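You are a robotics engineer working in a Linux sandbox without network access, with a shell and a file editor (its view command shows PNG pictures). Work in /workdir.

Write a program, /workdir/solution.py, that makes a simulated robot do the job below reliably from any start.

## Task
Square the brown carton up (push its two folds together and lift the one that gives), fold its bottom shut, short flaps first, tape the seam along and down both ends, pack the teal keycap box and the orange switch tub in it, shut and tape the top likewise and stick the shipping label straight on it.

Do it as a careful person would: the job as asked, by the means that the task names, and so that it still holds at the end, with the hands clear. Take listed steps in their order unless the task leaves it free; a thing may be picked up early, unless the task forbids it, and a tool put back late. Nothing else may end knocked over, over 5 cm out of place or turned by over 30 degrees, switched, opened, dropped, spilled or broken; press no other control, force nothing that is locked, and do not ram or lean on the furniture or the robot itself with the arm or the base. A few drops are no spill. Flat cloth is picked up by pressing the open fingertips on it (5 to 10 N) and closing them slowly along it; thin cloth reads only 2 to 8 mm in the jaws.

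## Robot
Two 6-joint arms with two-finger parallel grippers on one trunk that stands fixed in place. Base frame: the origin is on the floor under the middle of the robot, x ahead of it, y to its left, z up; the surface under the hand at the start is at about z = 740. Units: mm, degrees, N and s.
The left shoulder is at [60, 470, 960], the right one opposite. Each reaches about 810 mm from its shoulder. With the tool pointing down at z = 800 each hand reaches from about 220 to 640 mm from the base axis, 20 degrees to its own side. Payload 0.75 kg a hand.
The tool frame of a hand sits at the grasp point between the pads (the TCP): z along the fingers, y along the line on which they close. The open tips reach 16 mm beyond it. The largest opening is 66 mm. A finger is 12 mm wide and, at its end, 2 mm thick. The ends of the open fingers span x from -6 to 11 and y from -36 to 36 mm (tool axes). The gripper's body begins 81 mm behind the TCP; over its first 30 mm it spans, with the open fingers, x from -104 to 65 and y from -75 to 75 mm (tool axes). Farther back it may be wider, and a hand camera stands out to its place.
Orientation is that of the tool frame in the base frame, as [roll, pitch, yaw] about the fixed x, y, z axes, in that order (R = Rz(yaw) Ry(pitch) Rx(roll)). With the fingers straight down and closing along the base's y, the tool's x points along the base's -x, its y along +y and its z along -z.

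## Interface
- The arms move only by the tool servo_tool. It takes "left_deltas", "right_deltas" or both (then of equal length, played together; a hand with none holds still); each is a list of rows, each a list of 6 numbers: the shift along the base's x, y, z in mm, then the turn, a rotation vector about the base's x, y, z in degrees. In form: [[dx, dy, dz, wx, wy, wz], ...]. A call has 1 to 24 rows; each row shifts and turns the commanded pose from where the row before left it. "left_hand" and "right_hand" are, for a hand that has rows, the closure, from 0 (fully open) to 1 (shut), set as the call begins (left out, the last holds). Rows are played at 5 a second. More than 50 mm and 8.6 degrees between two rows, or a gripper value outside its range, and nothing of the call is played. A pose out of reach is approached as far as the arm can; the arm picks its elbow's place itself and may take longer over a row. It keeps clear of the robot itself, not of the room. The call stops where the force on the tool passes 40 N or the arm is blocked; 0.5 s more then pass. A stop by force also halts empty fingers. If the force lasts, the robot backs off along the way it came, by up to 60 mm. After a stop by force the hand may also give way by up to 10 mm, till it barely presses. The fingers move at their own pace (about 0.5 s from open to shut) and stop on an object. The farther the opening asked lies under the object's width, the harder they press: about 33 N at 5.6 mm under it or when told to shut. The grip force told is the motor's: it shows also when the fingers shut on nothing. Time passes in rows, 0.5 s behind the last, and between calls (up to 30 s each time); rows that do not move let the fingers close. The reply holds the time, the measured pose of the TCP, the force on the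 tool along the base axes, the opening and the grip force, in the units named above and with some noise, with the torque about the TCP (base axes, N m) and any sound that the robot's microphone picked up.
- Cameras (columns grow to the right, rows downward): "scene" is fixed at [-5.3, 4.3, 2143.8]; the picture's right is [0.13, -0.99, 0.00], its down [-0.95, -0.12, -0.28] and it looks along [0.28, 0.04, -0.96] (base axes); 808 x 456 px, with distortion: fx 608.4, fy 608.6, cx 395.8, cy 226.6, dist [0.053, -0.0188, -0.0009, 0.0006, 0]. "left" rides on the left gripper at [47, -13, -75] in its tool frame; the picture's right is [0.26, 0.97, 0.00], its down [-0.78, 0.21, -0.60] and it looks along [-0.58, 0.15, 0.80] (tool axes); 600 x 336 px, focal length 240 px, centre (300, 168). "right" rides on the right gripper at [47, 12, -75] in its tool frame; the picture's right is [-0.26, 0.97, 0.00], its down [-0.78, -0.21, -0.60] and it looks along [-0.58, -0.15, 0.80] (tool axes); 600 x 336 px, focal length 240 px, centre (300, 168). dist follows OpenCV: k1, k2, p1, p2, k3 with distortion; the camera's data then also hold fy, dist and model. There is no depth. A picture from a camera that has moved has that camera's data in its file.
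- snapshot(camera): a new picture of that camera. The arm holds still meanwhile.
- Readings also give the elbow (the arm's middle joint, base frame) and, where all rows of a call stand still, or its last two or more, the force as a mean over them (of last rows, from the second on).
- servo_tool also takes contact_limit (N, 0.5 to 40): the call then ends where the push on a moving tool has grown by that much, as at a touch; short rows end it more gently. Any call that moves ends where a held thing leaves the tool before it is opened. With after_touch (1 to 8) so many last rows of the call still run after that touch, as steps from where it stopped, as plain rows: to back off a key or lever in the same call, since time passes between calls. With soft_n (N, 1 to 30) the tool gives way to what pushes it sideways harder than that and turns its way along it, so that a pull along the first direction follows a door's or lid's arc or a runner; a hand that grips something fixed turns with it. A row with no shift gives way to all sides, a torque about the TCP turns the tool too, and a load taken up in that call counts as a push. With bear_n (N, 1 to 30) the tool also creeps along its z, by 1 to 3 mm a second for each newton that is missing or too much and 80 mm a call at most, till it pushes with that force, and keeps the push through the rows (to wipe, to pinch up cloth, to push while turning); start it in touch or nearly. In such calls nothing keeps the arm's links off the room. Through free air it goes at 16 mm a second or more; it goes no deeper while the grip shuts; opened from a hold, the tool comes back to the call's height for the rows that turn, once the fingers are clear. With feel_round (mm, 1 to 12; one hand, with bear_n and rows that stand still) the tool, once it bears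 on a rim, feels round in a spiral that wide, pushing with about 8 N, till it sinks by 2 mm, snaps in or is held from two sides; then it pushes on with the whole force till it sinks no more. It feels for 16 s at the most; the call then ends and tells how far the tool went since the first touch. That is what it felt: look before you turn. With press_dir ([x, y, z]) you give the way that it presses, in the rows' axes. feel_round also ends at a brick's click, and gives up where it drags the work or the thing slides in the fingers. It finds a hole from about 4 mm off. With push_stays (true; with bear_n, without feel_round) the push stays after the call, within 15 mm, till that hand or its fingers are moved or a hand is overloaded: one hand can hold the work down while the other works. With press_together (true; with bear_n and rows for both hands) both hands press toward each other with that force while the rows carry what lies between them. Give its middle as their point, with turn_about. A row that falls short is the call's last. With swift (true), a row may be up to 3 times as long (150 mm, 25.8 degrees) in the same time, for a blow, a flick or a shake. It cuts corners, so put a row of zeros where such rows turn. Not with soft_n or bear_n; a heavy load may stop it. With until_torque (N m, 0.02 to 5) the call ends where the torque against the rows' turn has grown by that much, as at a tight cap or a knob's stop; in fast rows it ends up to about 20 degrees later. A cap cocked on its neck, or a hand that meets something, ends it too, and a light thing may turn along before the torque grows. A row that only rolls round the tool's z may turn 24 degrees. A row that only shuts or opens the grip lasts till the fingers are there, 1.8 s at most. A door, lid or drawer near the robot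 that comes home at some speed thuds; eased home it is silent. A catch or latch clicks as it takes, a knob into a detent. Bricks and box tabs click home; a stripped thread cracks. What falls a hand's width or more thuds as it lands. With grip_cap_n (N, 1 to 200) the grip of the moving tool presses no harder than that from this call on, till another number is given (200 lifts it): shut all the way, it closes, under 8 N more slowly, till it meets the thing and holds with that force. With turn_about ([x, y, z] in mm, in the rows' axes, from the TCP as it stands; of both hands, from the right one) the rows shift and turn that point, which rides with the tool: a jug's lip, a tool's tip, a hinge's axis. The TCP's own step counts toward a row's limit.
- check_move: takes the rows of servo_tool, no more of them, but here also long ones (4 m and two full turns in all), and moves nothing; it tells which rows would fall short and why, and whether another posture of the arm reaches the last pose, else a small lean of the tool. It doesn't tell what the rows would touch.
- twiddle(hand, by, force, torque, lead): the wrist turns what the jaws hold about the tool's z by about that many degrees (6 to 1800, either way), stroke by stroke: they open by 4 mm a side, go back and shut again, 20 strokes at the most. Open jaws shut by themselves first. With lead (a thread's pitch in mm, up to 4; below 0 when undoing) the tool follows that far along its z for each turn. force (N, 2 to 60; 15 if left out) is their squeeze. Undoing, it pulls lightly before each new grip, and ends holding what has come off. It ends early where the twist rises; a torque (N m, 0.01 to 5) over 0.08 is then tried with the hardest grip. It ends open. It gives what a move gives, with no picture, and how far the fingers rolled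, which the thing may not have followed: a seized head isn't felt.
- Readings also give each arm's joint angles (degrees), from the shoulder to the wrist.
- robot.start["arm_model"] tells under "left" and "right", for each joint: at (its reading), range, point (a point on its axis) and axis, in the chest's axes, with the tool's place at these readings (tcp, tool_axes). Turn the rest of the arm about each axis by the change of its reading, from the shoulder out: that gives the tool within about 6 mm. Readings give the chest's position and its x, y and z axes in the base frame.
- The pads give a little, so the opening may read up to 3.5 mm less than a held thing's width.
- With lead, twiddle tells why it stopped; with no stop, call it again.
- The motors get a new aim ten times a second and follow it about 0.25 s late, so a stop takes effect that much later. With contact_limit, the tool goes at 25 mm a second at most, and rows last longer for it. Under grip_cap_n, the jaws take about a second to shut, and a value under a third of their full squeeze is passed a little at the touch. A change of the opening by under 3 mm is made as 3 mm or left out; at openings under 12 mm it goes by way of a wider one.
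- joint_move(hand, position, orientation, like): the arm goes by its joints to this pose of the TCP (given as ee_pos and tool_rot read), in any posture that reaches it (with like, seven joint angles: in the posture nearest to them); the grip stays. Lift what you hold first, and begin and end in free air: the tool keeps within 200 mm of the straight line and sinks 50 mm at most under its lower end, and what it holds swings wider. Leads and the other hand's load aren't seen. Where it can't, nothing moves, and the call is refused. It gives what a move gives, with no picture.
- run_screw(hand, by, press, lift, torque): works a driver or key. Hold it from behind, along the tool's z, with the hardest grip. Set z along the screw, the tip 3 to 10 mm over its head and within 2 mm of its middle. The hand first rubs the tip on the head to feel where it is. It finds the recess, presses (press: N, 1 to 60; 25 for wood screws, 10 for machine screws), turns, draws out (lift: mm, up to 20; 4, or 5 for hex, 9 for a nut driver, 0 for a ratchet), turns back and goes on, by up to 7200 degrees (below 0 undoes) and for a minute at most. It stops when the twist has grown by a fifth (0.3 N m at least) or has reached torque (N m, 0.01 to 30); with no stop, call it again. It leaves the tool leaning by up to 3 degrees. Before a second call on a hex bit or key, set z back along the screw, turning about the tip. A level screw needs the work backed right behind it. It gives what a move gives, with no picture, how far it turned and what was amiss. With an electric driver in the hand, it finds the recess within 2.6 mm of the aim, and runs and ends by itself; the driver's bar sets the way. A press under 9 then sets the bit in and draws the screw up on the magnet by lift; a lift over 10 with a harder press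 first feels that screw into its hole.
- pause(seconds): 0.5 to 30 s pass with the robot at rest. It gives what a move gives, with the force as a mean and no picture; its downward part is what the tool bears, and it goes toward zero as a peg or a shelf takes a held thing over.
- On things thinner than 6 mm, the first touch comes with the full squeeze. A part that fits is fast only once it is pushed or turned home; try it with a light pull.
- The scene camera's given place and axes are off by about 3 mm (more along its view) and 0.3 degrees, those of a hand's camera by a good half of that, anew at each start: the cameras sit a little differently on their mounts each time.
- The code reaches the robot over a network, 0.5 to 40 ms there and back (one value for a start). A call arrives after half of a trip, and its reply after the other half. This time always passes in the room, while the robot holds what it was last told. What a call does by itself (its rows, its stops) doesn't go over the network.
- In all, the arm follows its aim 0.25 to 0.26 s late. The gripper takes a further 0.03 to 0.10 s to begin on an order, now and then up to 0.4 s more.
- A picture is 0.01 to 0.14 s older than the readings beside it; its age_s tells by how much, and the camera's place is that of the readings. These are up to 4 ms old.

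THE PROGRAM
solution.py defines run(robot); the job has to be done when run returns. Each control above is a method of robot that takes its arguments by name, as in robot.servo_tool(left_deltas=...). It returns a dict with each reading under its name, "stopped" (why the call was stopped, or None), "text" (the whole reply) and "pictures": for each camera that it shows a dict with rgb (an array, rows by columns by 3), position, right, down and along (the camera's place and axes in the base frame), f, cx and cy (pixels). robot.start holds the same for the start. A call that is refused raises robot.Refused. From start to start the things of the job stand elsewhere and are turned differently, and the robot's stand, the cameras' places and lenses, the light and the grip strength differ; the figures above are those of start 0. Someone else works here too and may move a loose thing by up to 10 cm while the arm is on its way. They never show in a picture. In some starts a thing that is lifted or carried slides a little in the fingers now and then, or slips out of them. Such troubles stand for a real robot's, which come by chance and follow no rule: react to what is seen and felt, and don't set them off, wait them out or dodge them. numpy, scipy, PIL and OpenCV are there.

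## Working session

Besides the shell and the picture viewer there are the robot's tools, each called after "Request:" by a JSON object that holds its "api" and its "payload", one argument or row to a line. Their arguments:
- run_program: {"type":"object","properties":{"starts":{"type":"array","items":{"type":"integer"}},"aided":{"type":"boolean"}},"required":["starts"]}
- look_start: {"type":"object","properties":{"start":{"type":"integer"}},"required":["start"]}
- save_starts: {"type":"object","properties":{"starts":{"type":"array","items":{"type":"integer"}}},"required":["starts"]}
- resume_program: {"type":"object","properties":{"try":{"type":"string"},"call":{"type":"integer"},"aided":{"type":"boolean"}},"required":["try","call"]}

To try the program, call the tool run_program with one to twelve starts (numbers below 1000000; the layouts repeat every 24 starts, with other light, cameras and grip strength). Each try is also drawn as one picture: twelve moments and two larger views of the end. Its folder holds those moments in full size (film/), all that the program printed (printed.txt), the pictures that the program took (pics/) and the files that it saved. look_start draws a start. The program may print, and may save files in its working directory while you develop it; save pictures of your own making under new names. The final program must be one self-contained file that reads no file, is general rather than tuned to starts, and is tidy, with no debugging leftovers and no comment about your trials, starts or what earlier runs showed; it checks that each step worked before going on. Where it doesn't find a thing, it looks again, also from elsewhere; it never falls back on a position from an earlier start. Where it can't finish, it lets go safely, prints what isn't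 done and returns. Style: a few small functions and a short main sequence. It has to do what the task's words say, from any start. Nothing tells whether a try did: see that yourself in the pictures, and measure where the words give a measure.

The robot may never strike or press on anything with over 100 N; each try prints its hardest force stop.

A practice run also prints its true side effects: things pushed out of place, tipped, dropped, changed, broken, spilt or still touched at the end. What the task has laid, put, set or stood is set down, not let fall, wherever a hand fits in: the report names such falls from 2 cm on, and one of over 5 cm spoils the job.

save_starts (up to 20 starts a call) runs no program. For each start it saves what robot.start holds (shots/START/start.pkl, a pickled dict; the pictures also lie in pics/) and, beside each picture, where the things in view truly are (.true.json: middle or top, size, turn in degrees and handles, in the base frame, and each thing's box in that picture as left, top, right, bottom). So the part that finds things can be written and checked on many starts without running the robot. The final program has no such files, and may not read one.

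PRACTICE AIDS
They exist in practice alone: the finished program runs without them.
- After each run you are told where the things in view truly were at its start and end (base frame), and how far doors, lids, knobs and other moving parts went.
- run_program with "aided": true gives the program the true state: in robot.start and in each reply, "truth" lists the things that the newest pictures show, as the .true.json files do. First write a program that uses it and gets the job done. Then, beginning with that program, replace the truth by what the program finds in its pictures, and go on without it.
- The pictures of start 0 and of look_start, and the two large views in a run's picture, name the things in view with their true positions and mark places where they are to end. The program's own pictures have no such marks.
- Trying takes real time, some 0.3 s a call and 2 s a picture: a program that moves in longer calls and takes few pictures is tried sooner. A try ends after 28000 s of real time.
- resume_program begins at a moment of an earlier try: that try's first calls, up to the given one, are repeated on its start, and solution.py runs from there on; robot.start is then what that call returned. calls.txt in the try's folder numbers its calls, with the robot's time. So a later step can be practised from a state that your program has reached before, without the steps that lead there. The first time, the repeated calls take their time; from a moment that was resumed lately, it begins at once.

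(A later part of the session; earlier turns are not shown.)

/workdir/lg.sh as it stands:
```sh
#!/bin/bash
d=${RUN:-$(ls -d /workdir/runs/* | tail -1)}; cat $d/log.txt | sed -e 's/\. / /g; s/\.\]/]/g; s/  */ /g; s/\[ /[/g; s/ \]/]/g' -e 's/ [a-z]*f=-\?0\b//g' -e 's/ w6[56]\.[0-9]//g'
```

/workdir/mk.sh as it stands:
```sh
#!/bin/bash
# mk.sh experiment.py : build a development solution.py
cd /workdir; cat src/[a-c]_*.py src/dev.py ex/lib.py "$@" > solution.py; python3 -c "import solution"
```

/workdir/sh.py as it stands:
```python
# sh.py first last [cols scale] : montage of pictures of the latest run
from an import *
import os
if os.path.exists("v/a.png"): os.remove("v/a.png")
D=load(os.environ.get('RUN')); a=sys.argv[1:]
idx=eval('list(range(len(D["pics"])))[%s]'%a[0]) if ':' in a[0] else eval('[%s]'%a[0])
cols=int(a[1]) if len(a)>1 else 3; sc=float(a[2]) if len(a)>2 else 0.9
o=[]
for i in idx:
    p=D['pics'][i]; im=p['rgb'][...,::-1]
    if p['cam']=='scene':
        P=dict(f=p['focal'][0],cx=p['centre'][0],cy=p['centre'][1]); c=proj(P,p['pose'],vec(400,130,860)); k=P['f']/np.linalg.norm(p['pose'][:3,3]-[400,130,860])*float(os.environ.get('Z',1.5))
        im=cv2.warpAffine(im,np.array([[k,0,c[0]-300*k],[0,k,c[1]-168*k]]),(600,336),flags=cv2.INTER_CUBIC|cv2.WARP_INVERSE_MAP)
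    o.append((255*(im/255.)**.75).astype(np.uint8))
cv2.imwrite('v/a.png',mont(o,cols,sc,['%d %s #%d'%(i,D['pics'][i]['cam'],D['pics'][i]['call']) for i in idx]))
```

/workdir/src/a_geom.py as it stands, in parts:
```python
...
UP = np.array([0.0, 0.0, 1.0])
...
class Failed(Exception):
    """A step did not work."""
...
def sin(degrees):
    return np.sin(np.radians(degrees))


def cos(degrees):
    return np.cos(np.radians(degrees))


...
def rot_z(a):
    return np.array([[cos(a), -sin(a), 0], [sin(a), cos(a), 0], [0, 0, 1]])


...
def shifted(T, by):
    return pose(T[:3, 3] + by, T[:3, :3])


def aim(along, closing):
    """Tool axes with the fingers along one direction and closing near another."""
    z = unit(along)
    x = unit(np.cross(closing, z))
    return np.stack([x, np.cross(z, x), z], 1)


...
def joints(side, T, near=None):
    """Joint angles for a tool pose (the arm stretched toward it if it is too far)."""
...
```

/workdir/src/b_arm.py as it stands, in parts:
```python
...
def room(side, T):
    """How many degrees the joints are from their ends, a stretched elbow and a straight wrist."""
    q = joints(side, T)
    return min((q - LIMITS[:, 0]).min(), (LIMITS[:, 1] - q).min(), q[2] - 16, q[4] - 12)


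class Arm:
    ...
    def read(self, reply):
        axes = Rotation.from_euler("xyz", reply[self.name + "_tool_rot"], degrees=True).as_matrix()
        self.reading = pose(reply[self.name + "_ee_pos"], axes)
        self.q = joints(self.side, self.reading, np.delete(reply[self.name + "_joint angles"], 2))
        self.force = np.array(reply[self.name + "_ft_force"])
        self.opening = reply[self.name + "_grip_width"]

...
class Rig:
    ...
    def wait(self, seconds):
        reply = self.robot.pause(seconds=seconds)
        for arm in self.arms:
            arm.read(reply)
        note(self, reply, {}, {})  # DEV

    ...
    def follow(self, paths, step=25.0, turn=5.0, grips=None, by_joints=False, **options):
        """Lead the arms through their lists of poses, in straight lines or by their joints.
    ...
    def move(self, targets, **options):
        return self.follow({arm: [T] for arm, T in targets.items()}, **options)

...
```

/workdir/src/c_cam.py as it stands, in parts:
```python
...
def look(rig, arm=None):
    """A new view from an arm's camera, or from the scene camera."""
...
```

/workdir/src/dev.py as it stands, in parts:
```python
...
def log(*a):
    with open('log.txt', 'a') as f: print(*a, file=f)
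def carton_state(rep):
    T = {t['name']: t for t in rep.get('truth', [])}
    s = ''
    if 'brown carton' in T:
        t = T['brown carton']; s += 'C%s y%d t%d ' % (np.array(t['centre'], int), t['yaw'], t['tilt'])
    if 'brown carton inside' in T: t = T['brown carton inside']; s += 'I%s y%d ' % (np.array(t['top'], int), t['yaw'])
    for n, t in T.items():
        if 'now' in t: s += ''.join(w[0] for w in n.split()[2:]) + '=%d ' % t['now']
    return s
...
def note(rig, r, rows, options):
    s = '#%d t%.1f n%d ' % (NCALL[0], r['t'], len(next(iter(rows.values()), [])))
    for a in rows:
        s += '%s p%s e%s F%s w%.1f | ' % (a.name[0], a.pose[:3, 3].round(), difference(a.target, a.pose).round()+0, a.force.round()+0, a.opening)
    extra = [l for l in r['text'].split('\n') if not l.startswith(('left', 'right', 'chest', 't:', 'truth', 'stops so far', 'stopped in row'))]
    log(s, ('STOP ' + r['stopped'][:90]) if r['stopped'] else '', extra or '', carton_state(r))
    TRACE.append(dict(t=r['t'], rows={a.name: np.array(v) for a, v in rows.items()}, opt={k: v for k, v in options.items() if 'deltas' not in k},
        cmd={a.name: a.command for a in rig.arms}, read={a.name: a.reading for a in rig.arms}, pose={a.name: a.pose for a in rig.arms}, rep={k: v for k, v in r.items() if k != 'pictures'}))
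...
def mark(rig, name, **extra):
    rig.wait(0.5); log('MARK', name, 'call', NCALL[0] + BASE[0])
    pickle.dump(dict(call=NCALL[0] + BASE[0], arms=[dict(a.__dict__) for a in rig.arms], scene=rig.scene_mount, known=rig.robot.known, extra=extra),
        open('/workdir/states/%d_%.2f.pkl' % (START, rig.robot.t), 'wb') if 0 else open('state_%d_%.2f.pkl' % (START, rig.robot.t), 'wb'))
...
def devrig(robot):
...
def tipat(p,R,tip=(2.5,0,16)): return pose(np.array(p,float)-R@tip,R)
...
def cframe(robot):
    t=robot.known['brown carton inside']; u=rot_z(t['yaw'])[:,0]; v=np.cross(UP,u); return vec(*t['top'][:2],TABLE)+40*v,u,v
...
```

View /workdir/v/a.png

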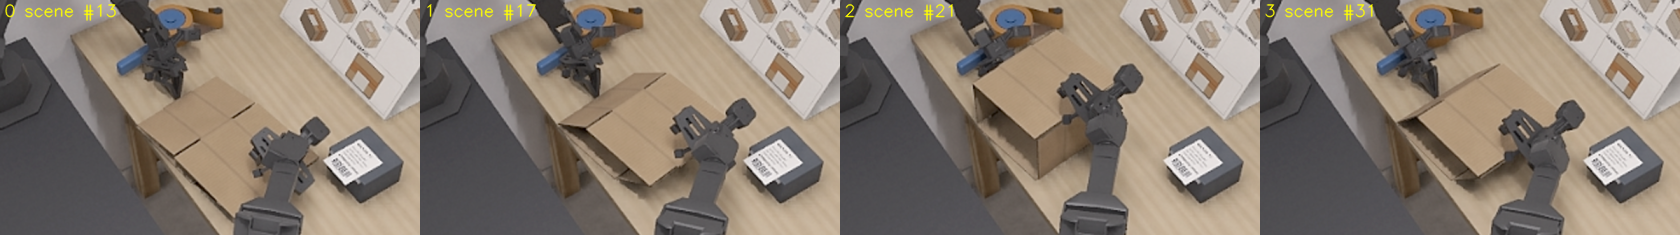

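```bash
cd /workdir; cat > ex/e2.py <<'E'
def main(robot):
    rig=devrig(robot); L,R=rig.arms
    c,u,v=cframe(robot)
    def RL(t): return aim(u*sin(t)-UP*cos(t),-u)
    def RR(t): return aim(-u*sin(t)-UP*cos(t)+v*.25*sin(t),-u)
    lf=c-105*u; cr=c+105*u
    l=lambda d,z,t=25: tipat(lf-d*u+z*UP,RL(t),(2.5,0,16))
    r=lambda rad,th,z=0,t=20: tipat(cr+rad*(cos(th)*u+sin(th)*UP)+z*UP,RR(t),(2.5,-33,16))
    rig.move({L:l(20,90),R:r(170,0,90)},by_joints=True,grips={L:0})
    rig.move({L:l(20,12),R:r(170,0,12)})
    rig.move({L:l(15,2),R:r(165,0,1)},step=8)
    rig.move({L:l(4,2),R:r(148,0,1)},step=5)
    rig.move({L:(l(4,2),20*u),R:(r(148,0,1),-20*u)})
    P=[(3,148,20,20),(6,148,20,20),(12,146,16,22),(20,143,12,26),(30,140,8,32),(45,138,5,40),(60,138,3,46),(75,138,3,50),(90,138,3,52)]
    rig.follow({L:[(l(4,2,25+th/4),F*u) for th,rad,F,t in P],R:[(r(rad,th,1,t),-F*u) for th,rad,F,t in P]},step=8)
    look(rig); look(rig,L)
    mark(rig,'up',c=c,u=u,v=v)
    for hold in (0,10,30,30):
        rig.follow({R:[r(135,th,1,t) for th,rad,F,t in P[:2:-1]]},step=10); rig.wait(3)
        rig.follow({R:[r(135,th,1,t) for th,rad,F,t in P[3:]]+[(r(135,92,1,52),-3*u)]},step=10)
        if hold: rig.wait(hold)
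    rig.follow({R:[r(135,th,1,t) for th,rad,F,t in P[:2:-1]]},step=10); rig.wait(3)
    look(rig)
E
./mk.sh ex/e2.py; sed -i "s/^    s = '#%d t%.1f n%d '/    s = '#%d t%.0f n%d '/" src/dev.py; ./mk.sh ex/e2.py
```

```text
(no output)
```

Request:
{"api": "resume_program", "payload": {
  "try": "011_start9",
  "call": 37,
  "aided": true
}}

```text
start 9: the program ran to its end; ended at 212 s after 29 calls; force stops 0; side effects: parcel is still touched; parcel right is still touched; parcel back is still touched; picture: runs/015_start9/film.png
truly, at the start (base frame, mm): teal keycap box middle [364.0, -174.0, 756.0], turned 49.0 degrees; brown carton inside top [472.0, 248.0, 818.0], turned -95.0 degrees; orange switch tub middle [513.0, -202.0, 771.0], turned -179.0 degrees; shipping label middle [604.0, -105.0, 815.0], turned -90.0 degrees; brown carton right bottom flap middle [417.0, 72.0, 744.0], turned to -0.0 degrees (shut 90.0, open 0.0); brown carton back bottom flap middle [415.0, 103.0, 751.0], turned to 0.0 degrees (shut 90.0, open 0.0); brown carton front bottom flap middle [428.0, 252.0, 742.0], turned to 0.0 degrees (shut 90.0, open 0.0); brown carton left bottom flap middle [434.0, 282.0, 748.0], turned to 0.0 degrees (shut 90.0, open 0.0); brown carton back wall middle [499.0, 96.0, 751.0], turned to 178.0 degrees (shut 90.0, open 0.0); label feeder middle [637.0, -105.0, 777.0], turned -90.0 degrees; brown carton left wall middle [514.0, 275.0, 748.0], turned to 2.0 degrees (shut 90.0, open 0.0); brown carton back top flap middle [583.0, 89.0, 751.0], turned to 0.0 degrees (shut 90.0, open 0.0); brown carton front top flap middle [595.0, 238.0, 742.0], turned to 0.0 degrees (shut 90.0, open 0.0); brown carton left top flap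 middle [593.0, 269.0, 748.0], turned to 0.0 degrees (shut 90.0, open 0.0)
truly, at the end (base frame, mm): brown carton middle [423.0, 200.0, 742.0], turned -81.0 degrees; teal keycap box middle [447.0, -341.0, 756.0], turned 0.0 degrees; brown carton inside top [384.0, 193.0, 819.0], turned -81.0 degrees; orange switch tub middle [500.0, -419.0, 771.0], turned -179.0 degrees; shipping label middle [604.0, -105.0, 815.0], turned -90.0 degrees; brown carton right wall middle [452.0, 25.0, 766.0], turned to 18.8 degrees (shut 90.0, open 0.0); brown carton left wall middle [418.0, 234.0, 770.0], turned to 18.8 degrees (shut 90.0, open 0.0); brown carton back wall middle [446.0, 60.0, 794.0], turned to 161.2 degrees (shut 90.0, open 0.0); brown carton right top flap middle [531.0, 38.0, 766.0], turned to -0.0 degrees (shut 90.0, open 0.0); brown carton right bottom flap middle [373.0, 13.0, 766.0], turned to 0.2 degrees (shut 90.0, open 0.0); brown carton left top flap middle [497.0, 247.0, 770.0], turned to 0.0 degrees (shut 90.0, open 0.0); brown carton back top flap middle [529.0, 73.0, 794.0], turned to 0.0 degrees (shut 90.0, open 0.0); brown carton left bottom flap middle [339.0, 221.0, 770.0], turned to -0.1 degrees (shut 90.0, open 0.0); brown carton back bottom flap middle [363.0, 46.0, 794.0], turned to 0.0 degrees (shut 90.0, open 0.0); brown carton front bottom flap middle [341.0, 186.0, 743.0], turned to 1.3 degrees (shut 90.0, open 0.0); label feeder middle [637.0, -105.0, 777.0], turned -90.0 degrees
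truly, parts that move: brown carton right bottom flap turns from 90 (shut) to 0 (open) degrees: -0 at the start, -0 to 0.3 on the way, 0.2 at the end; brown carton back bottom flap turns from 90 (shut) to 0 (open) degrees: 0 at the start, 0 to 0 on the way, 0 at the end; brown carton front bottom flap turns from 90 (shut) to 0 (open) degrees: 0 at the start, 0 to 1.8 on the way, 1.3 at the end; brown carton left bottom flap turns from 90 (shut) to 0 (open) degrees: 0 at the start, -0.2 to 0 on the way, -0.1 at the end; brown carton back wall turns from 90 (shut) to 0 (open) degrees: 178 at the start, 86.7 to 178 on the way, 161.2 at the end; brown carton left wall turns from 90 (shut) to 0 (open) degrees: 2 at the start, 2 to 93.3 on the way, 18.8 at the end; brown carton back top flap turns from 90 (shut) to 0 (open) degrees: 0 at the start, 0 to 0 on the way, 0 at the end; brown carton front top flap turns from 90 (shut) to 0 (open) degrees: 0 at the start, 0 to 0.3 on the way, 0.3 at the end
```

```bash
cd /workdir; ./lg.sh | grep -v snap| cut -c1-210 | tail -n +6; python3 sh.py : 3 .8
```

```text
#6 t72 n6 l p[415 312 757] e[4 3 0 1 -1 1] F[-7 22 11] w0.0 | r p[451 -26 771] e[-5 6 4 0 0 1] F[-6 -26 6] | C[424 203 742] y-84 t0 I[385 199 818] y-84 bw=178 lw=2 
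#7 t77 n24 l p[412 313 755] e[2 0 2 7 1 0] F[1 3 6] w0.0 | r p[445 44 916] e[15 -53 2 -3 1 -2] F[-6 -11 7] | C[425 201 742] y-82 t0 I[386 195 819] y-82 lw=66 bw=113 
#8 t80 n8 l p[412 314 754] e[2 1 1 1 0 0] F[0 3 7] w0.0 | r p[434 98 930] e[5 1 17 1 -1 0] F[-7 -10 3] | C[425 201 743] y-82 t1 I[386 195 820] y-82 lw=88 bw=91 
#11 t81 n0 C[425 201 743] y-82 t1 lw=88 bw=91 rw=88 
MARK up call 48
#12 t85 n20 r p[463 -22 821] e[10 -8 5 0 0 -1] F[-7 -11 2] | C[425 201 742] y-82 t0 rw=19 lw=19 bw=160 
#13 t89 n0 C[424 201 742] y-82 t0 rw=18 lw=18 bw=161 
#14 t94 n21 r p[436 102 931] e[7 1 21 2 -1 -1] F[-4 -9 7] | C[426 201 743] y-81 t1 lw=90 bw=89 rw=90 fbf=1 
#15 t98 n20 r p[464 -22 820] e[11 -9 4 0 0 -1] F[-8 -11 2] | C[426 201 742] y-82 t0 rw=18 lw=18 bw=161 fbf=1 
#16 t102 n0 C[426 201 742] y-82 t0 rw=18 lw=18 bw=161 fbf=1 
#17 t107 n21 r p[436 103 931] e[7 1 21 2 -1 0] F[-5 -9 6] | C[427 201 744] y-81 t2 lw=90 bw=89 rw=90 fbf=1 
#18 t117 n0 C[427 200 744] y-81 t2 lw=91 bw=88 rw=91 fbf=1 
#19 t122 n20 r p[466 -22 820] e[13 -9 4 0 0 -1] F[-7 -10 3] | C[426 200 742] y-81 t0 rw=18 lw=18 bw=161 fbf=1 
#20 t125 n0 C[426 200 742] y-81 t0 rw=18 lw=18 bw=161 fbf=1 
#21 t130 n21 r p[436 102 931] e[7 1 21 2 -1 0] F[-4 -8 7] | C[427 200 744] y-81 t2 lw=91 bw=89 rw=91 fbf=1 
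#22 t160 n0 C[425 200 743] y-82 t1 lw=92 bw=87 rw=92 fbf=1 
#23 t165 n20 r p[466 -22 821] e[13 -8 5 0 0 -1] F[-7 -11 2] | C[424 200 742] y-81 t0 rw=19 lw=19 bw=160 fbf=1 
#24 t169 n0 C[424 200 742] y-81 t0 rw=19 lw=19 bw=161 fbf=1 
#25 t173 n21 r p[436 104 931] e[7 3 21 2 -1 0] F[-5 -9 6] | C[426 200 744] y-80 t2 lw=91 bw=88 rw=91 fbf=1 
#26 t204 n0 C[424 199 743] y-81 t1 lw=93 bw=86 rw=93 fbf=1 
#27 t208 n20 r p[466 -23 820] e[13 -9 4 0 0 -1] F[-6 -10 2] | C[423 200 742] y-81 t0 rw=18 lw=18 bw=161 fbf=1 
#28 t212 n0 C[423 200 742] y-81 t0 rw=18 lw=18 bw=161 fbf=1 
```

View /workdir/v/a.png

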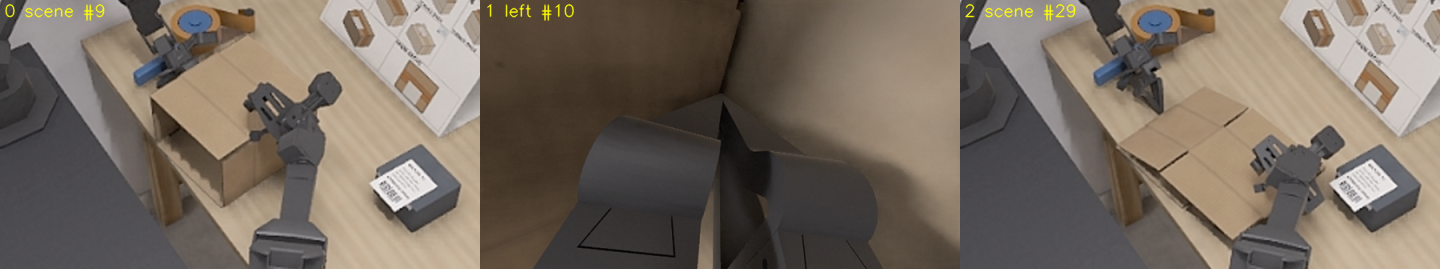

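```bash
cd /workdir; cat > ex/e3.py <<'E'
def main(robot):
    rig=devrig(robot); L,R=rig.arms
    c,u,v=X['c'],X['u'],X['v']
    look(rig,R)
    T=R.target
    for d in (15,30,60,100):
        rig.move({R:shifted(T,d*u+(20+d/3)*UP)},step=10)
    rig.wait(5); look(rig); look(rig,R)
    for n in ('left wall','right wall','back wall'): log(robot.known['brown carton '+n])
E
./mk.sh ex/e3.py
```

```text
(no output)
```

Request:
{"api": "resume_program", "payload": {
  "try": "015_start9",
  "call": 48,
  "aided": true
}}

```text
start 9: the program ran to its end; ended at 91 s after 8 calls; force stops 0; side effects: none; picture: runs/016_start9/film.png
truly, at the start (base frame, mm): teal keycap box middle [364.0, -174.0, 756.0], turned 49.0 degrees; brown carton inside top [472.0, 248.0, 818.0], turned -95.0 degrees; orange switch tub middle [513.0, -202.0, 771.0], turned -179.0 degrees; shipping label middle [604.0, -105.0, 815.0], turned -90.0 degrees; brown carton right bottom flap middle [417.0, 72.0, 744.0], turned to -0.0 degrees (shut 90.0, open 0.0); brown carton back bottom flap middle [415.0, 103.0, 751.0], turned to 0.0 degrees (shut 90.0, open 0.0); brown carton front bottom flap middle [428.0, 252.0, 742.0], turned to 0.0 degrees (shut 90.0, open 0.0); brown carton left bottom flap middle [434.0, 282.0, 748.0], turned to 0.0 degrees (shut 90.0, open 0.0); brown carton back wall middle [499.0, 96.0, 751.0], turned to 178.0 degrees (shut 90.0, open 0.0); label feeder middle [637.0, -105.0, 777.0], turned -90.0 degrees; brown carton left wall middle [514.0, 275.0, 748.0], turned to 2.0 degrees (shut 90.0, open 0.0); brown carton back top flap middle [583.0, 89.0, 751.0], turned to 0.0 degrees (shut 90.0, open 0.0); brown carton front top flap middle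 [595.0, 238.0, 742.0], turned to 0.0 degrees (shut 90.0, open 0.0); brown carton left top flap middle [593.0, 269.0, 748.0], turned to 0.0 degrees (shut 90.0, open 0.0)
truly, at the end (base frame, mm): brown carton middle [426.0, 198.0, 742.0], turned -82.0 degrees; teal keycap box middle [447.0, -341.0, 756.0], turned 0.0 degrees; brown carton inside top [387.0, 193.0, 818.0], turned -82.0 degrees; orange switch tub middle [500.0, -419.0, 771.0], turned -179.0 degrees; shipping label middle [604.0, -105.0, 815.0], turned -90.0 degrees; brown carton left wall middle [420.0, 240.0, 785.0], turned to 32.0 degrees (shut 90.0, open 0.0); brown carton left top flap middle [499.0, 251.0, 785.0], turned to 0.0 degrees (shut 90.0, open 0.0); brown carton left bottom flap middle [341.0, 229.0, 785.0], turned to -0.2 degrees (shut 90.0, open 0.0); brown carton front top flap middle [509.0, 210.0, 742.0], turned to 0.3 degrees (shut 90.0, open 0.0); brown carton front bottom flap middle [343.0, 187.0, 742.0], turned to 0.8 degrees (shut 90.0, open 0.0); brown carton back wall middle [443.0, 72.0, 825.0], turned to 148.0 degrees (shut 90.0, open 0.0); brown carton back bottom flap middle [360.0, 61.0, 825.0], turned to 0.0 degrees (shut 90.0, open 0.0); brown carton back top flap middle [526.0, 84.0, 825.0], turned to 0.0 degrees (shut 90.0, open 0.0); brown carton right wall middle [449.0, 30.0, 782.0], turned to 32.0 degrees (shut 90.0, open 0.0); blue tape gun middle [480.0, 489.0, 769.0], turned 10.0 degrees; brown carton right bottom flap middle [370.0, 19.0, 782.0], turned to 0.2 degrees (shut 90.0, open 0.0)
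truly, parts that move: brown carton right bottom flap turns from 90 (shut) to 0 (open) degrees: -0 at the start, -0 to 0.3 on the way, 0.2 at the end; brown carton back bottom flap turns from 90 (shut) to 0 (open) degrees: 0 at the start, 0 to 0 on the way, 0 at the end; brown carton front bottom flap turns from 90 (shut) to 0 (open) degrees: 0 at the start, 0 to 0.8 on the way, 0.8 at the end; brown carton left bottom flap turns from 90 (shut) to 0 (open) degrees: 0 at the start, -0.2 to 0 on the way, -0.2 at the end; brown carton back wall turns from 90 (shut) to 0 (open) degrees: 178 at the start, 91.2 to 178 on the way, 148 at the end; brown carton left wall turns from 90 (shut) to 0 (open) degrees: 2 at the start, 2 to 88.8 on the way, 32 at the end; brown carton back top flap turns from 90 (shut) to 0 (open) degrees: 0 at the start, 0 to 0 on the way, 0 at the end; brown carton front top flap turns from 90 (shut) to 0 (open) degrees: 0 at the start, 0 to 0.4 on the way, 0.3 at the end
```

```bash
cd /workdir; ./lg.sh | grep -v snap| cut -c1-210 ; python3 sh.py : 3 .8
```

```text
#2 t82 n3 r p[435 79 942] e[4 -3 4 0 0 0] F[9 9 -2] | C[427 201 749] y-81 t3 I[389 200 827] y-81 lw=77 bw=102 rw=77 
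#3 t83 n2 r p[437 65 948] e[3 -2 4 0 0 0] F[9 10 -1] | C[426 201 742] y-82 t1 I[386 195 819] y-82 lw=56 bw=123 rw=56 
#4 t84 n4 r p[439 37 958] e[1 0 4 0 0 0] F[9 9 -1] | C[426 198 742] y-82 t0 I[387 193 818] y-82 lw=32 bw=148 rw=32 
#5 t86 n5 r p[444 -2 971] e[1 0 4 0 0 0] F[8 7 -1] | C[426 198 742] y-82 t0 I[387 193 818] y-82 lw=32 bw=148 rw=32 
#6 t91 n0 C[426 198 742] y-82 t0 I[387 193 818] y-82 lw=32 bw=148 rw=32 
{'name': 'brown carton left wall', 'centre': [420.0, 240.0, 785.0], 'moves': 'turns', 'axis': [-0.99, -0.14, 0.0], 'pivot': [429.0, 176.0, 823.0], 'now': 32.0, 'shut_open': [90.0, 0.0]}
{'name': 'brown carton right wall', 'centre': [449.0, 30.0, 782.0], 'moves': 'turns', 'axis': [-0.99, -0.14, 0.0], 'pivot': [440.0, 94.0, 743.0], 'now': 32.0, 'shut_open': [90.0, 0.0]}
{'name': 'brown carton back wall', 'centre': [443.0, 72.0, 825.0], 'moves': 'turns', 'axis': [-0.99, -0.14, 0.0], 'pivot': [458.0, -32.0, 823.0], 'now': 148.0, 'shut_open': [90.0, 0.0]}
```

View /workdir/v/a.png

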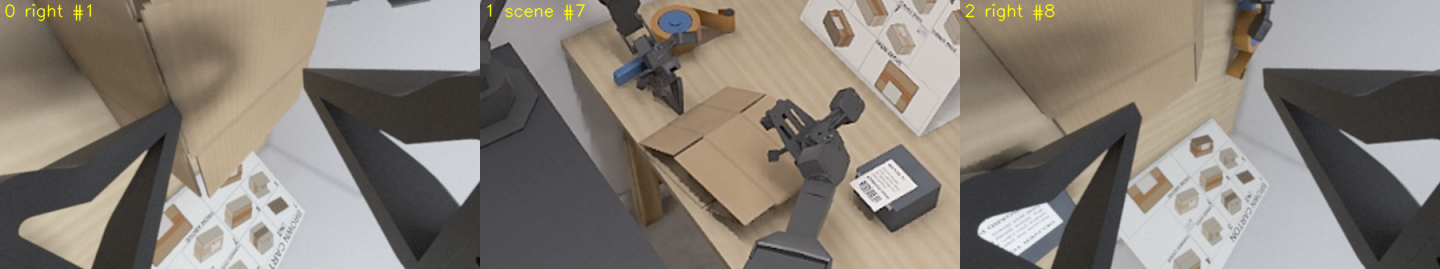

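```bash
cd /workdir; cat > ex/e3.py <<'E'
def main(robot):
    rig=devrig(robot); L,R=rig.arms
    c,u,v=cframe(robot)
    T=R.target
    rig.move({R:(shifted(T,15*UP),-6*UP-2*u)})
    rig.move({L:shifted(L.target,-40*u+120*UP)})
    def P(a,b,z): return c+a*u+b*v+z*UP
    RL=aim(v*sin(45)+u*.5-UP*cos(45),UP); 
    RL=max([RL,RL@rot_z(180)],key=lambda M:room(1,tipat(P(-50,-100,150),M)))
    arc=lambda ph,rad=55: tipat(P(-50,-45-rad*cos(ph)-5*sin(ph),148-rad*sin(ph)+5*cos(ph)),RL)
    rig.move({L:shifted(arc(0),40*UP)},by_joints=True)
    for top in (45,90,115,135):
        rig.follow({L:[arc(p,55 if p<80 else 62) for p in range(0,top+1,5)]},step=10); rig.wait(1); look(rig)
        rig.follow({L:[arc(p,55) for p in range(top,-1,-15)]+[shifted(arc(0),30*UP)]},step=15); rig.wait(3)
    look(rig)
E
./mk.sh ex/e3.py
```

```text
(no output)
```

Request:
{"api": "resume_program", "payload": {
  "try": "015_start9",
  "call": 48,
  "aided": true
}}

```text
start 9: the program ran to its end; ended at 145 s after 27 calls; force stops 0; side effects: none; picture: runs/017_start9/film.png
truly, at the start (base frame, mm): teal keycap box middle [364.0, -174.0, 756.0], turned 49.0 degrees; brown carton inside top [472.0, 248.0, 818.0], turned -95.0 degrees; orange switch tub middle [513.0, -202.0, 771.0], turned -179.0 degrees; shipping label middle [604.0, -105.0, 815.0], turned -90.0 degrees; brown carton right bottom flap middle [417.0, 72.0, 744.0], turned to -0.0 degrees (shut 90.0, open 0.0); brown carton back bottom flap middle [415.0, 103.0, 751.0], turned to 0.0 degrees (shut 90.0, open 0.0); brown carton front bottom flap middle [428.0, 252.0, 742.0], turned to 0.0 degrees (shut 90.0, open 0.0); brown carton left bottom flap middle [434.0, 282.0, 748.0], turned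 to 0.0 degrees (shut 90.0, open 0.0); brown carton back wall middle [499.0, 96.0, 751.0], turned to 178.0 degrees (shut 90.0, open 0.0); label feeder middle [637.0, -105.0, 777.0], turned -90.0 degrees; brown carton left wall middle [514.0, 275.0, 748.0], turned to 2.0 degrees (shut 90.0, open 0.0); brown carton back top flap middle [583.0, 89.0, 751.0], turned to 0.0 degrees (shut 90.0, open 0.0); brown carton front top flap middle [595.0, 238.0, 742.0], turned to 0.0 degrees (shut 90.0, open 0.0); brown carton left top flap middle [593.0, 269.0, 748.0], turned to 0.0 degrees (shut 90.0, open 0.0)
truly, at the end (base frame, mm): brown carton middle [414.0, 256.0, 742.0], turned -78.0 degrees; teal keycap box middle [447.0, -341.0, 756.0], turned 0.0 degrees; brown carton inside top [375.0, 248.0, 818.0], turned -78.0 degrees; orange switch tub middle [500.0, -419.0, 771.0], turned -179.0 degrees; shipping label middle [604.0, -105.0, 815.0], turned -90.0 degrees; brown carton back wall middle [440.0, 133.0, 827.0], turned to 147.2 degrees (shut 90.0, open 0.0); brown carton back bottom flap middle [358.0, 115.0, 827.0], turned to 0.0 degrees (shut 90.0, open 0.0); brown carton left bottom flap middle [327.0, 281.0, 786.0], turned to -0.0 degrees (shut 90.0, open 0.0); brown carton back top flap middle [522.0, 150.0, 827.0], turned to 0.0 degrees (shut 90.0, open 0.0); brown carton right bottom flap middle [371.0, 74.0, 783.0], turned to 0.3 degrees (shut 90.0, open 0.0); brown carton left wall middle [405.0, 298.0, 786.0], turned to 32.8 degrees (shut 90.0, open 0.0); brown carton right top flap middle [527.0, 107.0, 783.0], turned to -0.0 degrees (shut 90.0, open 0.0); brown carton front bottom flap middle [332.0, 238.0, 742.0], turned to 0.9 degrees (shut 90.0, open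 0.0); brown carton left top flap middle [483.0, 315.0, 786.0], turned to 0.1 degrees (shut 90.0, open 0.0); label feeder middle [637.0, -105.0, 777.0], turned -90.0 degrees; blue tape gun middle [480.0, 489.0, 769.0], turned 10.0 degrees
truly, parts that move: brown carton right bottom flap turns from 90 (shut) to 0 (open) degrees: -0 at the start, -0 to 0.3 on the way, 0.3 at the end; brown carton back bottom flap turns from 90 (shut) to 0 (open) degrees: 0 at the start, 0 to 0 on the way, 0 at the end; brown carton front bottom flap turns from 90 (shut) to 0 (open) degrees: 0 at the start, 0 to 1.2 on the way, 0.9 at the end; brown carton left bottom flap turns from 90 (shut) to 0 (open) degrees: 0 at the start, -0.2 to 0 on the way, -0 at the end; brown carton back wall turns from 90 (shut) to 0 (open) degrees: 178 at the start, 91.2 to 178 on the way, 147.2 at the end; brown carton left wall turns from 90 (shut) to 0 (open) degrees: 2 at the start, 2 to 88.8 on the way, 32.8 at the end; brown carton back top flap turns from 90 (shut) to 0 (open) degrees: 0 at the start, 0 to 0 on the way, 0 at the end; brown carton front top flap turns from 90 (shut) to 0 (open) degrees: 0 at the start, 0 to 0 on the way, 0 at the end
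```

```bash
cd /workdir; ./lg.sh | grep -v snap| cut -c1-210 ; python3 sh.py : 3 .8
```

```text
#1 t82 n2 r p[432 95 931] e[2 -1 2 0 0 0] F[1 -3 -1] | C[425 201 743] y-82 t1 lw=87 bw=92 rw=87 fbf=1 
#2 t83 n5 l p[404 353 870] e[-1 0 -3 0 0 0] F[-3 0 -5] w0.0 | C[417 244 785] y-78 t24 lw=32 bw=148 fbf=1 rw=32 
#3 t88 n24 l p[343 333 890] e[36 94 -53 -2 20 39] F[5 -4 -1] w0.0 | C[414 256 742] y-78 t0 bw=147 lw=32 rw=32 
#4 t91 n9 l p[308 240 942] e[1 0 -1 0 0 0] F[4 -5 1] w0.0 | C[414 256 742] y-78 t0 bw=147 rw=32 lw=32 
#5 t94 n14 l p[317 244 860] e[-3 2 -3 0 0 0] F[-3 2 3] w0.0 | C[414 256 742] y-78 t0 bw=147 lw=32 rw=32 
#6 t96 n0 C[414 256 742] y-78 t0 bw=147 lw=32 rw=32 
#8 t98 n8 l p[306 238 931] e[-2 -1 -3 0 0 0] F[0 0 -4] w0.0 | C[414 256 742] y-78 t0 I[375 248 818] y-78 bw=147 rw=32 lw=32 
#9 t102 n0 C[414 256 742] y-78 t0 I[375 248 818] y-78 bw=147 rw=32 lw=32 
#10 t106 n22 l p[355 247 833] e[-2 1 -3 0 0 0] F[-4 3 3] w0.0 | C[414 256 742] y-78 t0 I[375 248 818] y-78 lw=32 bw=147 rw=32 
#11 t108 n0 C[414 256 742] y-78 t0 I[375 248 818] y-78 lw=32 bw=147 rw=32 
#13 t111 n11 l p[306 237 931] e[-2 -3 -2 0 0 -1] F[-2 0 -3] w0.0 | C[414 256 742] y-78 t0 I[375 248 818] y-78 bw=147 rw=32 lw=32 
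#14 t114 n0 C[414 256 742] y-78 t0 I[375 248 818] y-78 bw=147 rw=32 lw=32 
#15 t120 n24 l p[367 249 834] e[-16 -1 -6 0 0 0] F[-3 4 2] w0.0 | C[414 256 742] y-78 t0 I[375 248 818] y-78 lw=32 bw=147 rw=32 
#16 t121 n3 l p[381 252 836] e[-3 1 -4 0 0 0] F[-4 2 0] w0.0 | C[414 256 742] y-78 t0 I[375 248 818] y-78 lw=32 bw=147 rw=32 
#17 t122 n0 C[414 256 742] y-78 t0 I[375 248 818] y-78 lw=32 bw=147 rw=32 
#19 t125 n12 l p[306 238 930] e[-1 -1 -4 0 0 0] F[0 1 -4] w0.0 | C[414 256 742] y-78 t0 I[375 248 818] y-78 bw=147 rw=32 lw=32 
#20 t129 n0 C[414 256 742] y-78 t0 I[375 248 818] y-78 bw=147 rw=32 lw=32 
#21 t134 n24 l p[366 249 833] e[-36 -4 -17 0 0 0] F[-4 3 2] w0.0 | C[414 256 742] y-78 t0 I[375 248 818] y-78 lw=32 bw=147 rw=32 
#22 t136 n7 l p[400 255 847] e[-2 2 -3 0 0 0] F[-2 1 -6] w0.0 | C[414 256 742] y-78 t0 I[375 248 818] y-78 lw=32 bw=147 rw=32 
#23 t138 n0 C[414 256 742] y-78 t0 I[375 248 818] y-78 lw=32 bw=147 rw=32 
#25 t141 n14 l p[306 238 931] e[-1 -1 -2 0 0 0] F[0 1 -2] w0.0 | C[414 256 742] y-78 t0 I[375 248 818] y-78 bw=147 rw=32 lw=32 
#26 t145 n0 C[414 256 742] y-78 t0 I[375 248 818] y-78 bw=147 rw=32 lw=32 
```

View /workdir/v/a.png

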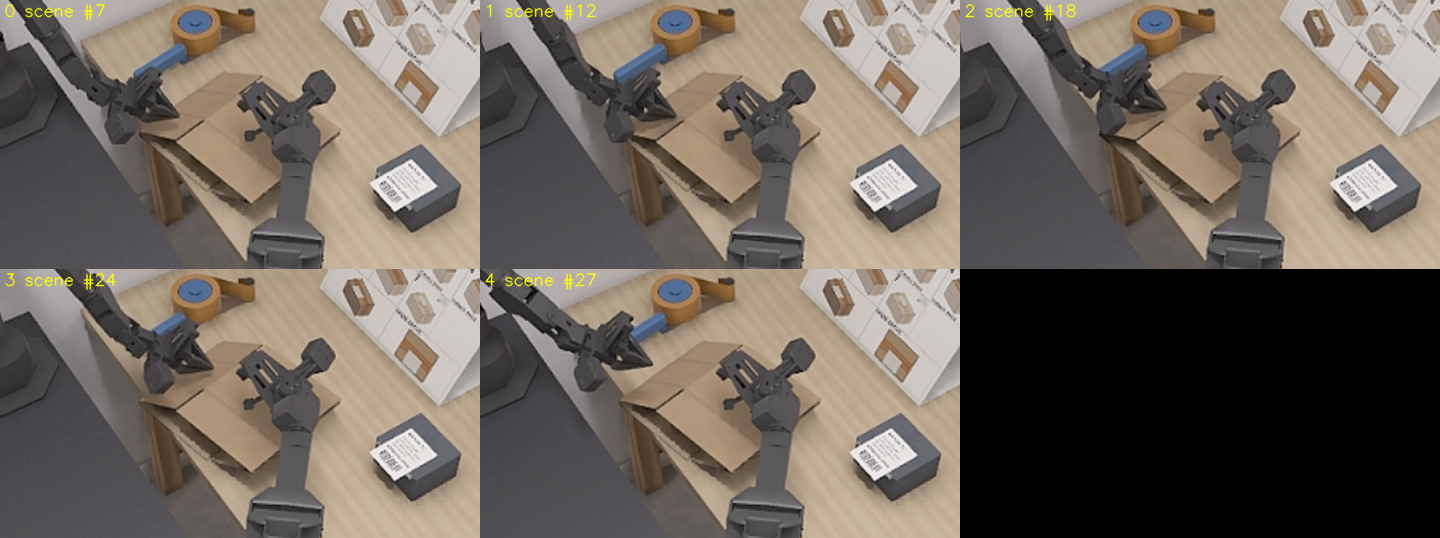

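```bash
cd /workdir; python3 - <<'E'
s=open('ex/e3.py').read()
s=s.replace("rig.move({R:(shifted(T,15*UP),-6*UP-2*u)})","rig.move({R:(shifted(T,10*UP),-12*UP-2*u)})")
s=s.replace("    def P(a,b,z)","    need(robot,'left wall',80)\n    def P(a,b,z)")
open('ex/e3.py','w').write(s)
E
cat >> ex/lib.py <<'E'
def need(robot,name,lo,hi=999):
    if not lo<=robot.known['brown carton '+name]['now']<=hi: raise Failed(name)
E
python3 - <<'E'
s=open('/workdir/src/dev.py').read()
s=s.replace("    log(s, ('STOP","    if len(next(iter(rows.values()), [])) < 24 or r['stopped'] or extra: log(s, ('STOP")
s=s.replace("    if 'brown carton inside' in T: t","    elif 'brown carton inside' in T: t")
open('/workdir/src/dev.py','w').write(s)
E
./mk.sh ex/e3.py
```

```text
(no output)
```

Request:
{"api": "resume_program", "payload": {
  "try": "015_start9",
  "call": 48,
  "aided": true
}}

```text
start 9: the program ran to its end; ended at 146 s after 27 calls; force stops 0; side effects: none; picture: runs/018_start9/film.png
truly, at the start (base frame, mm): teal keycap box middle [364.0, -174.0, 756.0], turned 49.0 degrees; brown carton inside top [472.0, 248.0, 818.0], turned -95.0 degrees; orange switch tub middle [513.0, -202.0, 771.0], turned -179.0 degrees; shipping label middle [604.0, -105.0, 815.0], turned -90.0 degrees; brown carton right bottom flap middle [417.0, 72.0, 744.0], turned to -0.0 degrees (shut 90.0, open 0.0); brown carton back bottom flap middle [415.0, 103.0, 751.0], turned to 0.0 degrees (shut 90.0, open 0.0); brown carton front bottom flap middle [428.0, 252.0, 742.0], turned to 0.0 degrees (shut 90.0, open 0.0); brown carton left bottom flap middle [434.0, 282.0, 748.0], turned to 0.0 degrees (shut 90.0, open 0.0); brown carton back wall middle [499.0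, 96.0, 751.0], turned to 178.0 degrees (shut 90.0, open 0.0); label feeder middle [637.0, -105.0, 777.0], turned -90.0 degrees; brown carton left wall middle [514.0, 275.0, 748.0], turned to 2.0 degrees (shut 90.0, open 0.0); brown carton back top flap middle [583.0, 89.0, 751.0], turned to 0.0 degrees (shut 90.0, open 0.0); brown carton front top flap middle [595.0, 238.0, 742.0], turned to 0.0 degrees (shut 90.0, open 0.0); brown carton left top flap middle [593.0, 269.0, 748.0], turned to 0.0 degrees (shut 90.0, open 0.0)
truly, at the end (base frame, mm): brown carton middle [525.0, 258.0, 743.0], turned -86.0 degrees; teal keycap box middle [447.0, -341.0, 756.0], turned 0.0 degrees; orange switch tub middle [500.0, -419.0, 771.0], turned -179.0 degrees; shipping label middle [604.0, -105.0, 815.0], turned -90.0 degrees; brown carton back bottom flap middle [453.0, 156.0, 852.0], turned to 18.0 degrees (shut 90.0, open 0.0); brown carton right bottom flap middle [459.0, 93.0, 799.0], turned to -9.2 degrees (shut 90.0, open 0.0); brown carton back wall middle [535.0, 162.0, 862.0], turned to 129.8 degrees (shut 90.0, open 0.0); brown carton right wall middle [538.0, 104.0, 801.0], turned to 50.2 degrees (shut 90.0, open 0.0); brown carton left bottom flap middle [442.0, 311.0, 806.0], turned to -0.6 degrees (shut 90.0, open 0.0); brown carton back top flap middle [618.0, 169.0, 860.0], turned to 0.0 degrees (shut 90.0, open 0.0); brown carton front bottom flap middle [441.0, 252.0, 746.0], turned to 1.1 degrees (shut 90.0, open 0.0); brown carton right top flap middle [617.0, 110.0, 799.0], turned to -0.0 degrees (shut 90.0, open 0.0); brown carton left wall middle [522.0, 316.0, 804.0], turned to 50.2 degrees (shut 90.0, open 0.0); brown carton left top flap middle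 [602.0, 322.0, 802.0], turned to 0.0 degrees (shut 90.0, open 0.0); label feeder middle [637.0, -105.0, 777.0], turned -90.0 degrees; blue tape gun middle [480.0, 489.0, 769.0], turned 10.0 degrees
truly, parts that move: brown carton right bottom flap turns from 90 (shut) to 0 (open) degrees: -0 at the start, -19.7 to 0.3 on the way, -9.2 at the end; brown carton back bottom flap turns from 90 (shut) to 0 (open) degrees: 0 at the start, 0 to 49.4 on the way, 18 at the end; brown carton front bottom flap turns from 90 (shut) to 0 (open) degrees: 0 at the start, 0 to 1.3 on the way, 1.1 at the end; brown carton left bottom flap turns from 90 (shut) to 0 (open) degrees: 0 at the start, -0.6 to 0 on the way, -0.6 at the end; brown carton back wall turns from 90 (shut) to 0 (open) degrees: 178 at the start, 91.2 to 178 on the way, 129.8 at the end; brown carton left wall turns from 90 (shut) to 0 (open) degrees: 2 at the start, 2 to 88.8 on the way, 50.2 at the end; brown carton back top flap turns from 90 (shut) to 0 (open) degrees: 0 at the start, 0 to 0 on the way, 0 at the end; brown carton front top flap turns from 90 (shut) to 0 (open) degrees: 0 at the start, 0 to 0 on the way, 0 at the end
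```

```bash
cd /workdir; ./lg.sh | grep -v snap| cut -c1-210 ; python3 sh.py : 5 .6
```

```text
#1 t82 n4 r p[433 96 930] e[4 -1 7 1 -1 0] F[2 -2 6] w64.8 | C[425 201 743] y-82 t1 lw=88 bw=91 rw=88 
#2 t84 n5 l p[404 352 870] e[-1 -1 -3 1 0 0] F[-1 -2 -4] w0.0 | C[421 209 742] y-82 t0 lw=84 bw=95 rw=84 
#4 t92 n9 l p[307 239 942] e[0 0 -2 0 0 0] F[3 -5 -1] w0.0 | C[420 209 742] y-82 t0 bw=95 rw=84 lw=84 
#5 t95 n14 l p[321 237 870] e[1 -5 7 -1 -2 -1] F[-6 3 12] w0.0 | C[426 219 742] y-82 t0 bbf=42 bw=100 rw=79 lw=79 rbf=-5 fbf=1 
#6 t96 n0 C[426 219 742] y-82 t0 bbf=42 bw=100 rw=79 lw=79 rbf=-5 fbf=1 
#8 t99 n8 l p[305 238 931] e[-2 -2 -2 0 0 -1] F[-1 0 -4] w0.0 | C[426 219 742] y-82 t0 bbf=20 bw=99 rw=80 rbf=-1 lw=80 fbf=1 
#9 t102 n0 C[426 219 742] y-82 t0 bbf=20 bw=99 rw=80 rbf=-1 lw=80 fbf=1 
#10 t107 n22 l p[358 239 843] e[1 -8 6 -1 -2 -1] F[-5 2 8] w0.0 | C[468 254 744] y-80 t1 bbf=49 fbf=1 rbf=-19 bw=112 rw=67 lw=67 
#11 t109 n0 C[485 260 743] y-80 t1 bbf=20 fbf=1 bw=126 rbf=-9 lw=53 rw=53 
#13 t112 n11 l p[306 237 930] e[-2 -3 -3 0 0 -1] F[-2 0 -3] w0.0 | C[485 260 743] y-80 t1 bbf=20 bw=126 rbf=-9 rw=53 fbf=1 lw=53 
#14 t115 n0 C[485 260 743] y-80 t1 bbf=20 rbf=-9 bw=126 rw=53 fbf=1 lw=53 
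#16 t122 n3 l p[380 251 835] e[-3 1 -5 1 0 0] F[-5 2 -1] w0.0 | C[500 261 743] y-83 t2 bbf=20 fbf=1 rbf=-10 bw=128 lw=51 rw=51 
#17 t123 n0 C[501 261 743] y-83 t2 bbf=20 fbf=1 rbf=-10 bw=128 lw=51 rw=51 
#19 t126 n12 l p[306 238 929] e[-1 -1 -4 0 0 0] F[-1 0 -4] w0.0 | C[501 261 743] y-83 t1 bbf=18 rbf=-9 bw=128 rw=51 fbf=1 lw=51 
#20 t130 n0 C[501 261 743] y-83 t1 bbf=18 rbf=-9 bw=128 rw=51 fbf=1 lw=51 
#22 t137 n7 l p[400 254 847] e[-2 1 -4 1 0 0] F[-3 0 -6] w0.0 | C[524 258 744] y-86 t2 bbf=18 fbf=1 rbf=-9 lw=50 bw=129 rw=50 
#23 t139 n0 C[524 258 744] y-86 t2 bbf=18 fbf=1 rbf=-9 lw=50 bw=129 rw=50 
#25 t142 n14 l p[305 236 931] e[-3 -3 -2 0 0 -1] F[-1 0 -4] w0.0 | C[525 258 743] y-86 t1 bbf=18 rbf=-9 bw=129 rw=50 fbf=1 lw=50 
#26 t146 n0 C[525 258 743] y-86 t1 bbf=18 rbf=-9 bw=129 rw=50 fbf=1 lw=50 
```

View /workdir/v/a.png

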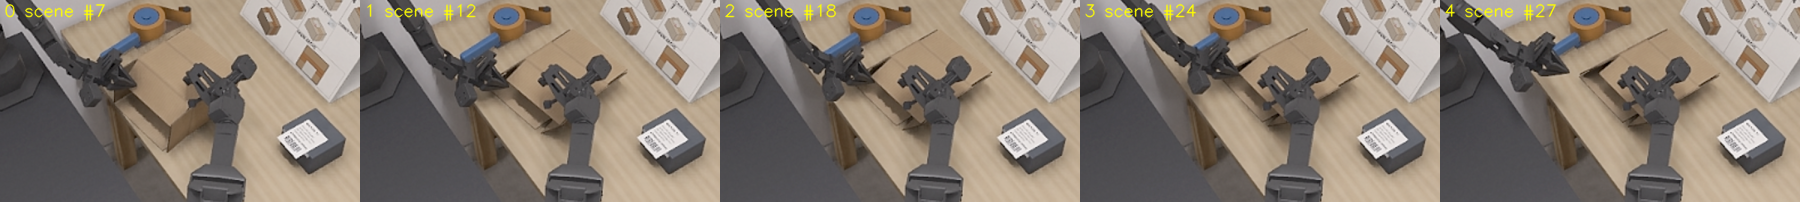

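```bash
cd /workdir; cat > ex/e3.py <<'E'
def main(robot):
    rig=devrig(robot); L,R=rig.arms
    c,u,v=cframe(robot)
    T=R.target
    rig.move({R:(shifted(T,8*UP),-16*UP-3*u)})
    rig.move({L:shifted(L.target,-30*u+70*UP)})
    need(robot,'left wall',80); look(rig); c,u,v=cframe(robot)
    def P(a,b,z): return c+a*u+b*v+z*UP
    def RL(a):
        M=aim((u*cos(a)+v*sin(a))*sin(65)-UP*cos(65),v)
        return M if M[2,0]>0 else M@rot_z(180)
    arc=lambda ph,rad=50: tipat(P(-105+rad*sin(ph)-6*cos(ph),-45-rad*cos(ph)-6*sin(ph),75),RL(15+max(ph-40,0)*.4))
    log(joints(1,arc(0)),joints(1,arc(110)))
    rig.move({L:shifted(arc(0),-30*u+30*UP)},by_joints=True); rig.move({L:shifted(arc(0),-10*u)})
    for lo,top in ((0,30),(30,60),(60,90),(90,105)):
        rig.follow({L:[arc(p) for p in range(lo,top+1,5)]},step=10)
    look(rig); mark(rig,'flap')
    rig.follow({L:[arc(p) for p in range(105,-1,-15)]},step=15); rig.wait(3); look(rig)
    rig.follow({L:[arc(p) for p in range(0,106,15)]},step=10)
    rig.move({R:shifted(T,60*UP+40*u)},step=10); look(rig)
    rig.follow({L:[arc(p) for p in range(105,-1,-15)]},step=15); rig.wait(3);rig.wait(20); look(rig)
E
./mk.sh ex/e3.py
```

```text
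(no output)
```

Request:
{"api": "resume_program", "payload": {
  "try": "015_start9",
  "call": 48,
  "aided": true
}}

```text
start 9: the program ran to its end; ended at 136 s after 21 calls; force stops 0; side effects: none; picture: runs/019_start9/film.png
truly, at the start (base frame, mm): teal keycap box middle [364.0, -174.0, 756.0], turned 49.0 degrees; brown carton inside top [472.0, 248.0, 818.0], turned -95.0 degrees; orange switch tub middle [513.0, -202.0, 771.0], turned -179.0 degrees; shipping label middle [604.0, -105.0, 815.0], turned -90.0 degrees; brown carton right bottom flap middle [417.0, 72.0, 744.0], turned to -0.0 degrees (shut 90.0, open 0.0); brown carton back bottom flap middle [415.0, 103.0, 751.0], turned to 0.0 degrees (shut 90.0, open 0.0); brown carton front bottom flap middle [428.0, 252.0, 742.0], turned to 0.0 degrees (shut 90.0, open 0.0); brown carton left bottom flap middle [434.0, 282.0, 748.0], turned to 0.0 degrees (shut 90.0, open 0.0); brown carton back wall middle [499.0, 96.0, 751.0], turned to 178.0 degrees (shut 90.0, open 0.0); label feeder middle [637.0, -105.0, 777.0], turned -90.0 degrees; brown carton left wall middle [514.0, 275.0, 748.0], turned to 2.0 degrees (shut 90.0, open 0.0); brown carton back top flap middle [583.0, 89.0, 751.0], turned to 0.0 degrees (shut 90.0, open 0.0); brown carton front top flap middle [595.0, 238.0, 742.0], turned to 0.0 degrees (shut 90.0, open 0.0); brown carton left top flap middle [593.0, 269.0, 748.0], turned to 0.0 degrees (shut 90.0, open 0.0)
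truly, at the end (base frame, mm): brown carton middle [464.0, 209.0, 744.0], turned -99.0 degrees; teal keycap box middle [447.0, -341.0, 756.0], turned 0.0 degrees; orange switch tub middle [500.0, -419.0, 771.0], turned -179.0 degrees; shipping label middle [604.0, -105.0, 815.0], turned -90.0 degrees; brown carton left bottom flap middle [403.0, 292.0, 818.0], turned to 28.8 degrees (shut 90.0, open 0.0); brown carton front bottom flap middle [381.0, 222.0, 744.0], turned to -4.5 degrees (shut 90.0, open 0.0); brown carton back wall middle [463.0, 175.0, 894.0], turned to 103.1 degrees (shut 90.0, open 0.0); brown carton right wall middle [447.0, 86.0, 819.0], turned to 76.9 degrees (shut 90.0, open 0.0); brown carton back bottom flap middle [380.0, 188.0, 897.0], turned to -1.1 degrees (shut 90.0, open 0.0); brown carton left wall middle [480.0, 297.0, 820.0], turned to 76.9 degrees (shut 90.0, open 0.0); brown carton right bottom flap middle [368.0, 99.0, 821.0], turned to 0.2 degrees (shut 90.0, open 0.0); brown carton back top flap middle [546.0, 162.0, 892.0], turned to 0.0 degrees (shut 90.0, open 0.0); brown carton right top flap middle [526.0, 74.0, 816.0], turned to -0.0 degrees (shut 90.0, open 0.0); brown carton left top flap middle [559.0, 285.0, 817.0], turned to 0.0 degrees (shut 90.0, open 0.0); blue tape gun middle [480.0, 490.0, 769.0], turned 9.0 degrees; brown carton front top flap middle [547.0, 196.0, 742.0], turned to 0.8 degrees (shut 90.0, open 0.0)
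truly, parts that move: brown carton right bottom flap turns from 90 (shut) to 0 (open) degrees: -0 at the start, -0 to 0.3 on the way, 0.2 at the end; brown carton back bottom flap turns from 90 (shut) to 0 (open) degrees: 0 at the start, -1.1 to 0.8 on the way, -1.1 at the end; brown carton front bottom flap turns from 90 (shut) to 0 (open) degrees: 0 at the start, -4.5 to 0.7 on the way, -4.5 at the end; brown carton left bottom flap turns from 90 (shut) to 0 (open) degrees: 0 at the start, -0.2 to 56.2 on the way, 28.8 at the end; brown carton back wall turns from 90 (shut) to 0 (open) degrees: 178 at the start, 91.2 to 178 on the way, 103.1 at the end; brown carton left wall turns from 90 (shut) to 0 (open) degrees: 2 at the start, 2 to 88.8 on the way, 76.9 at the end; brown carton back top flap turns from 90 (shut) to 0 (open) degrees: 0 at the start, 0 to 0 on the way, 0 at the end; brown carton front top flap turns from 90 (shut) to 0 (open) degrees: 0 at the start, 0 to 0.8 on the way, 0.8 at the end
```

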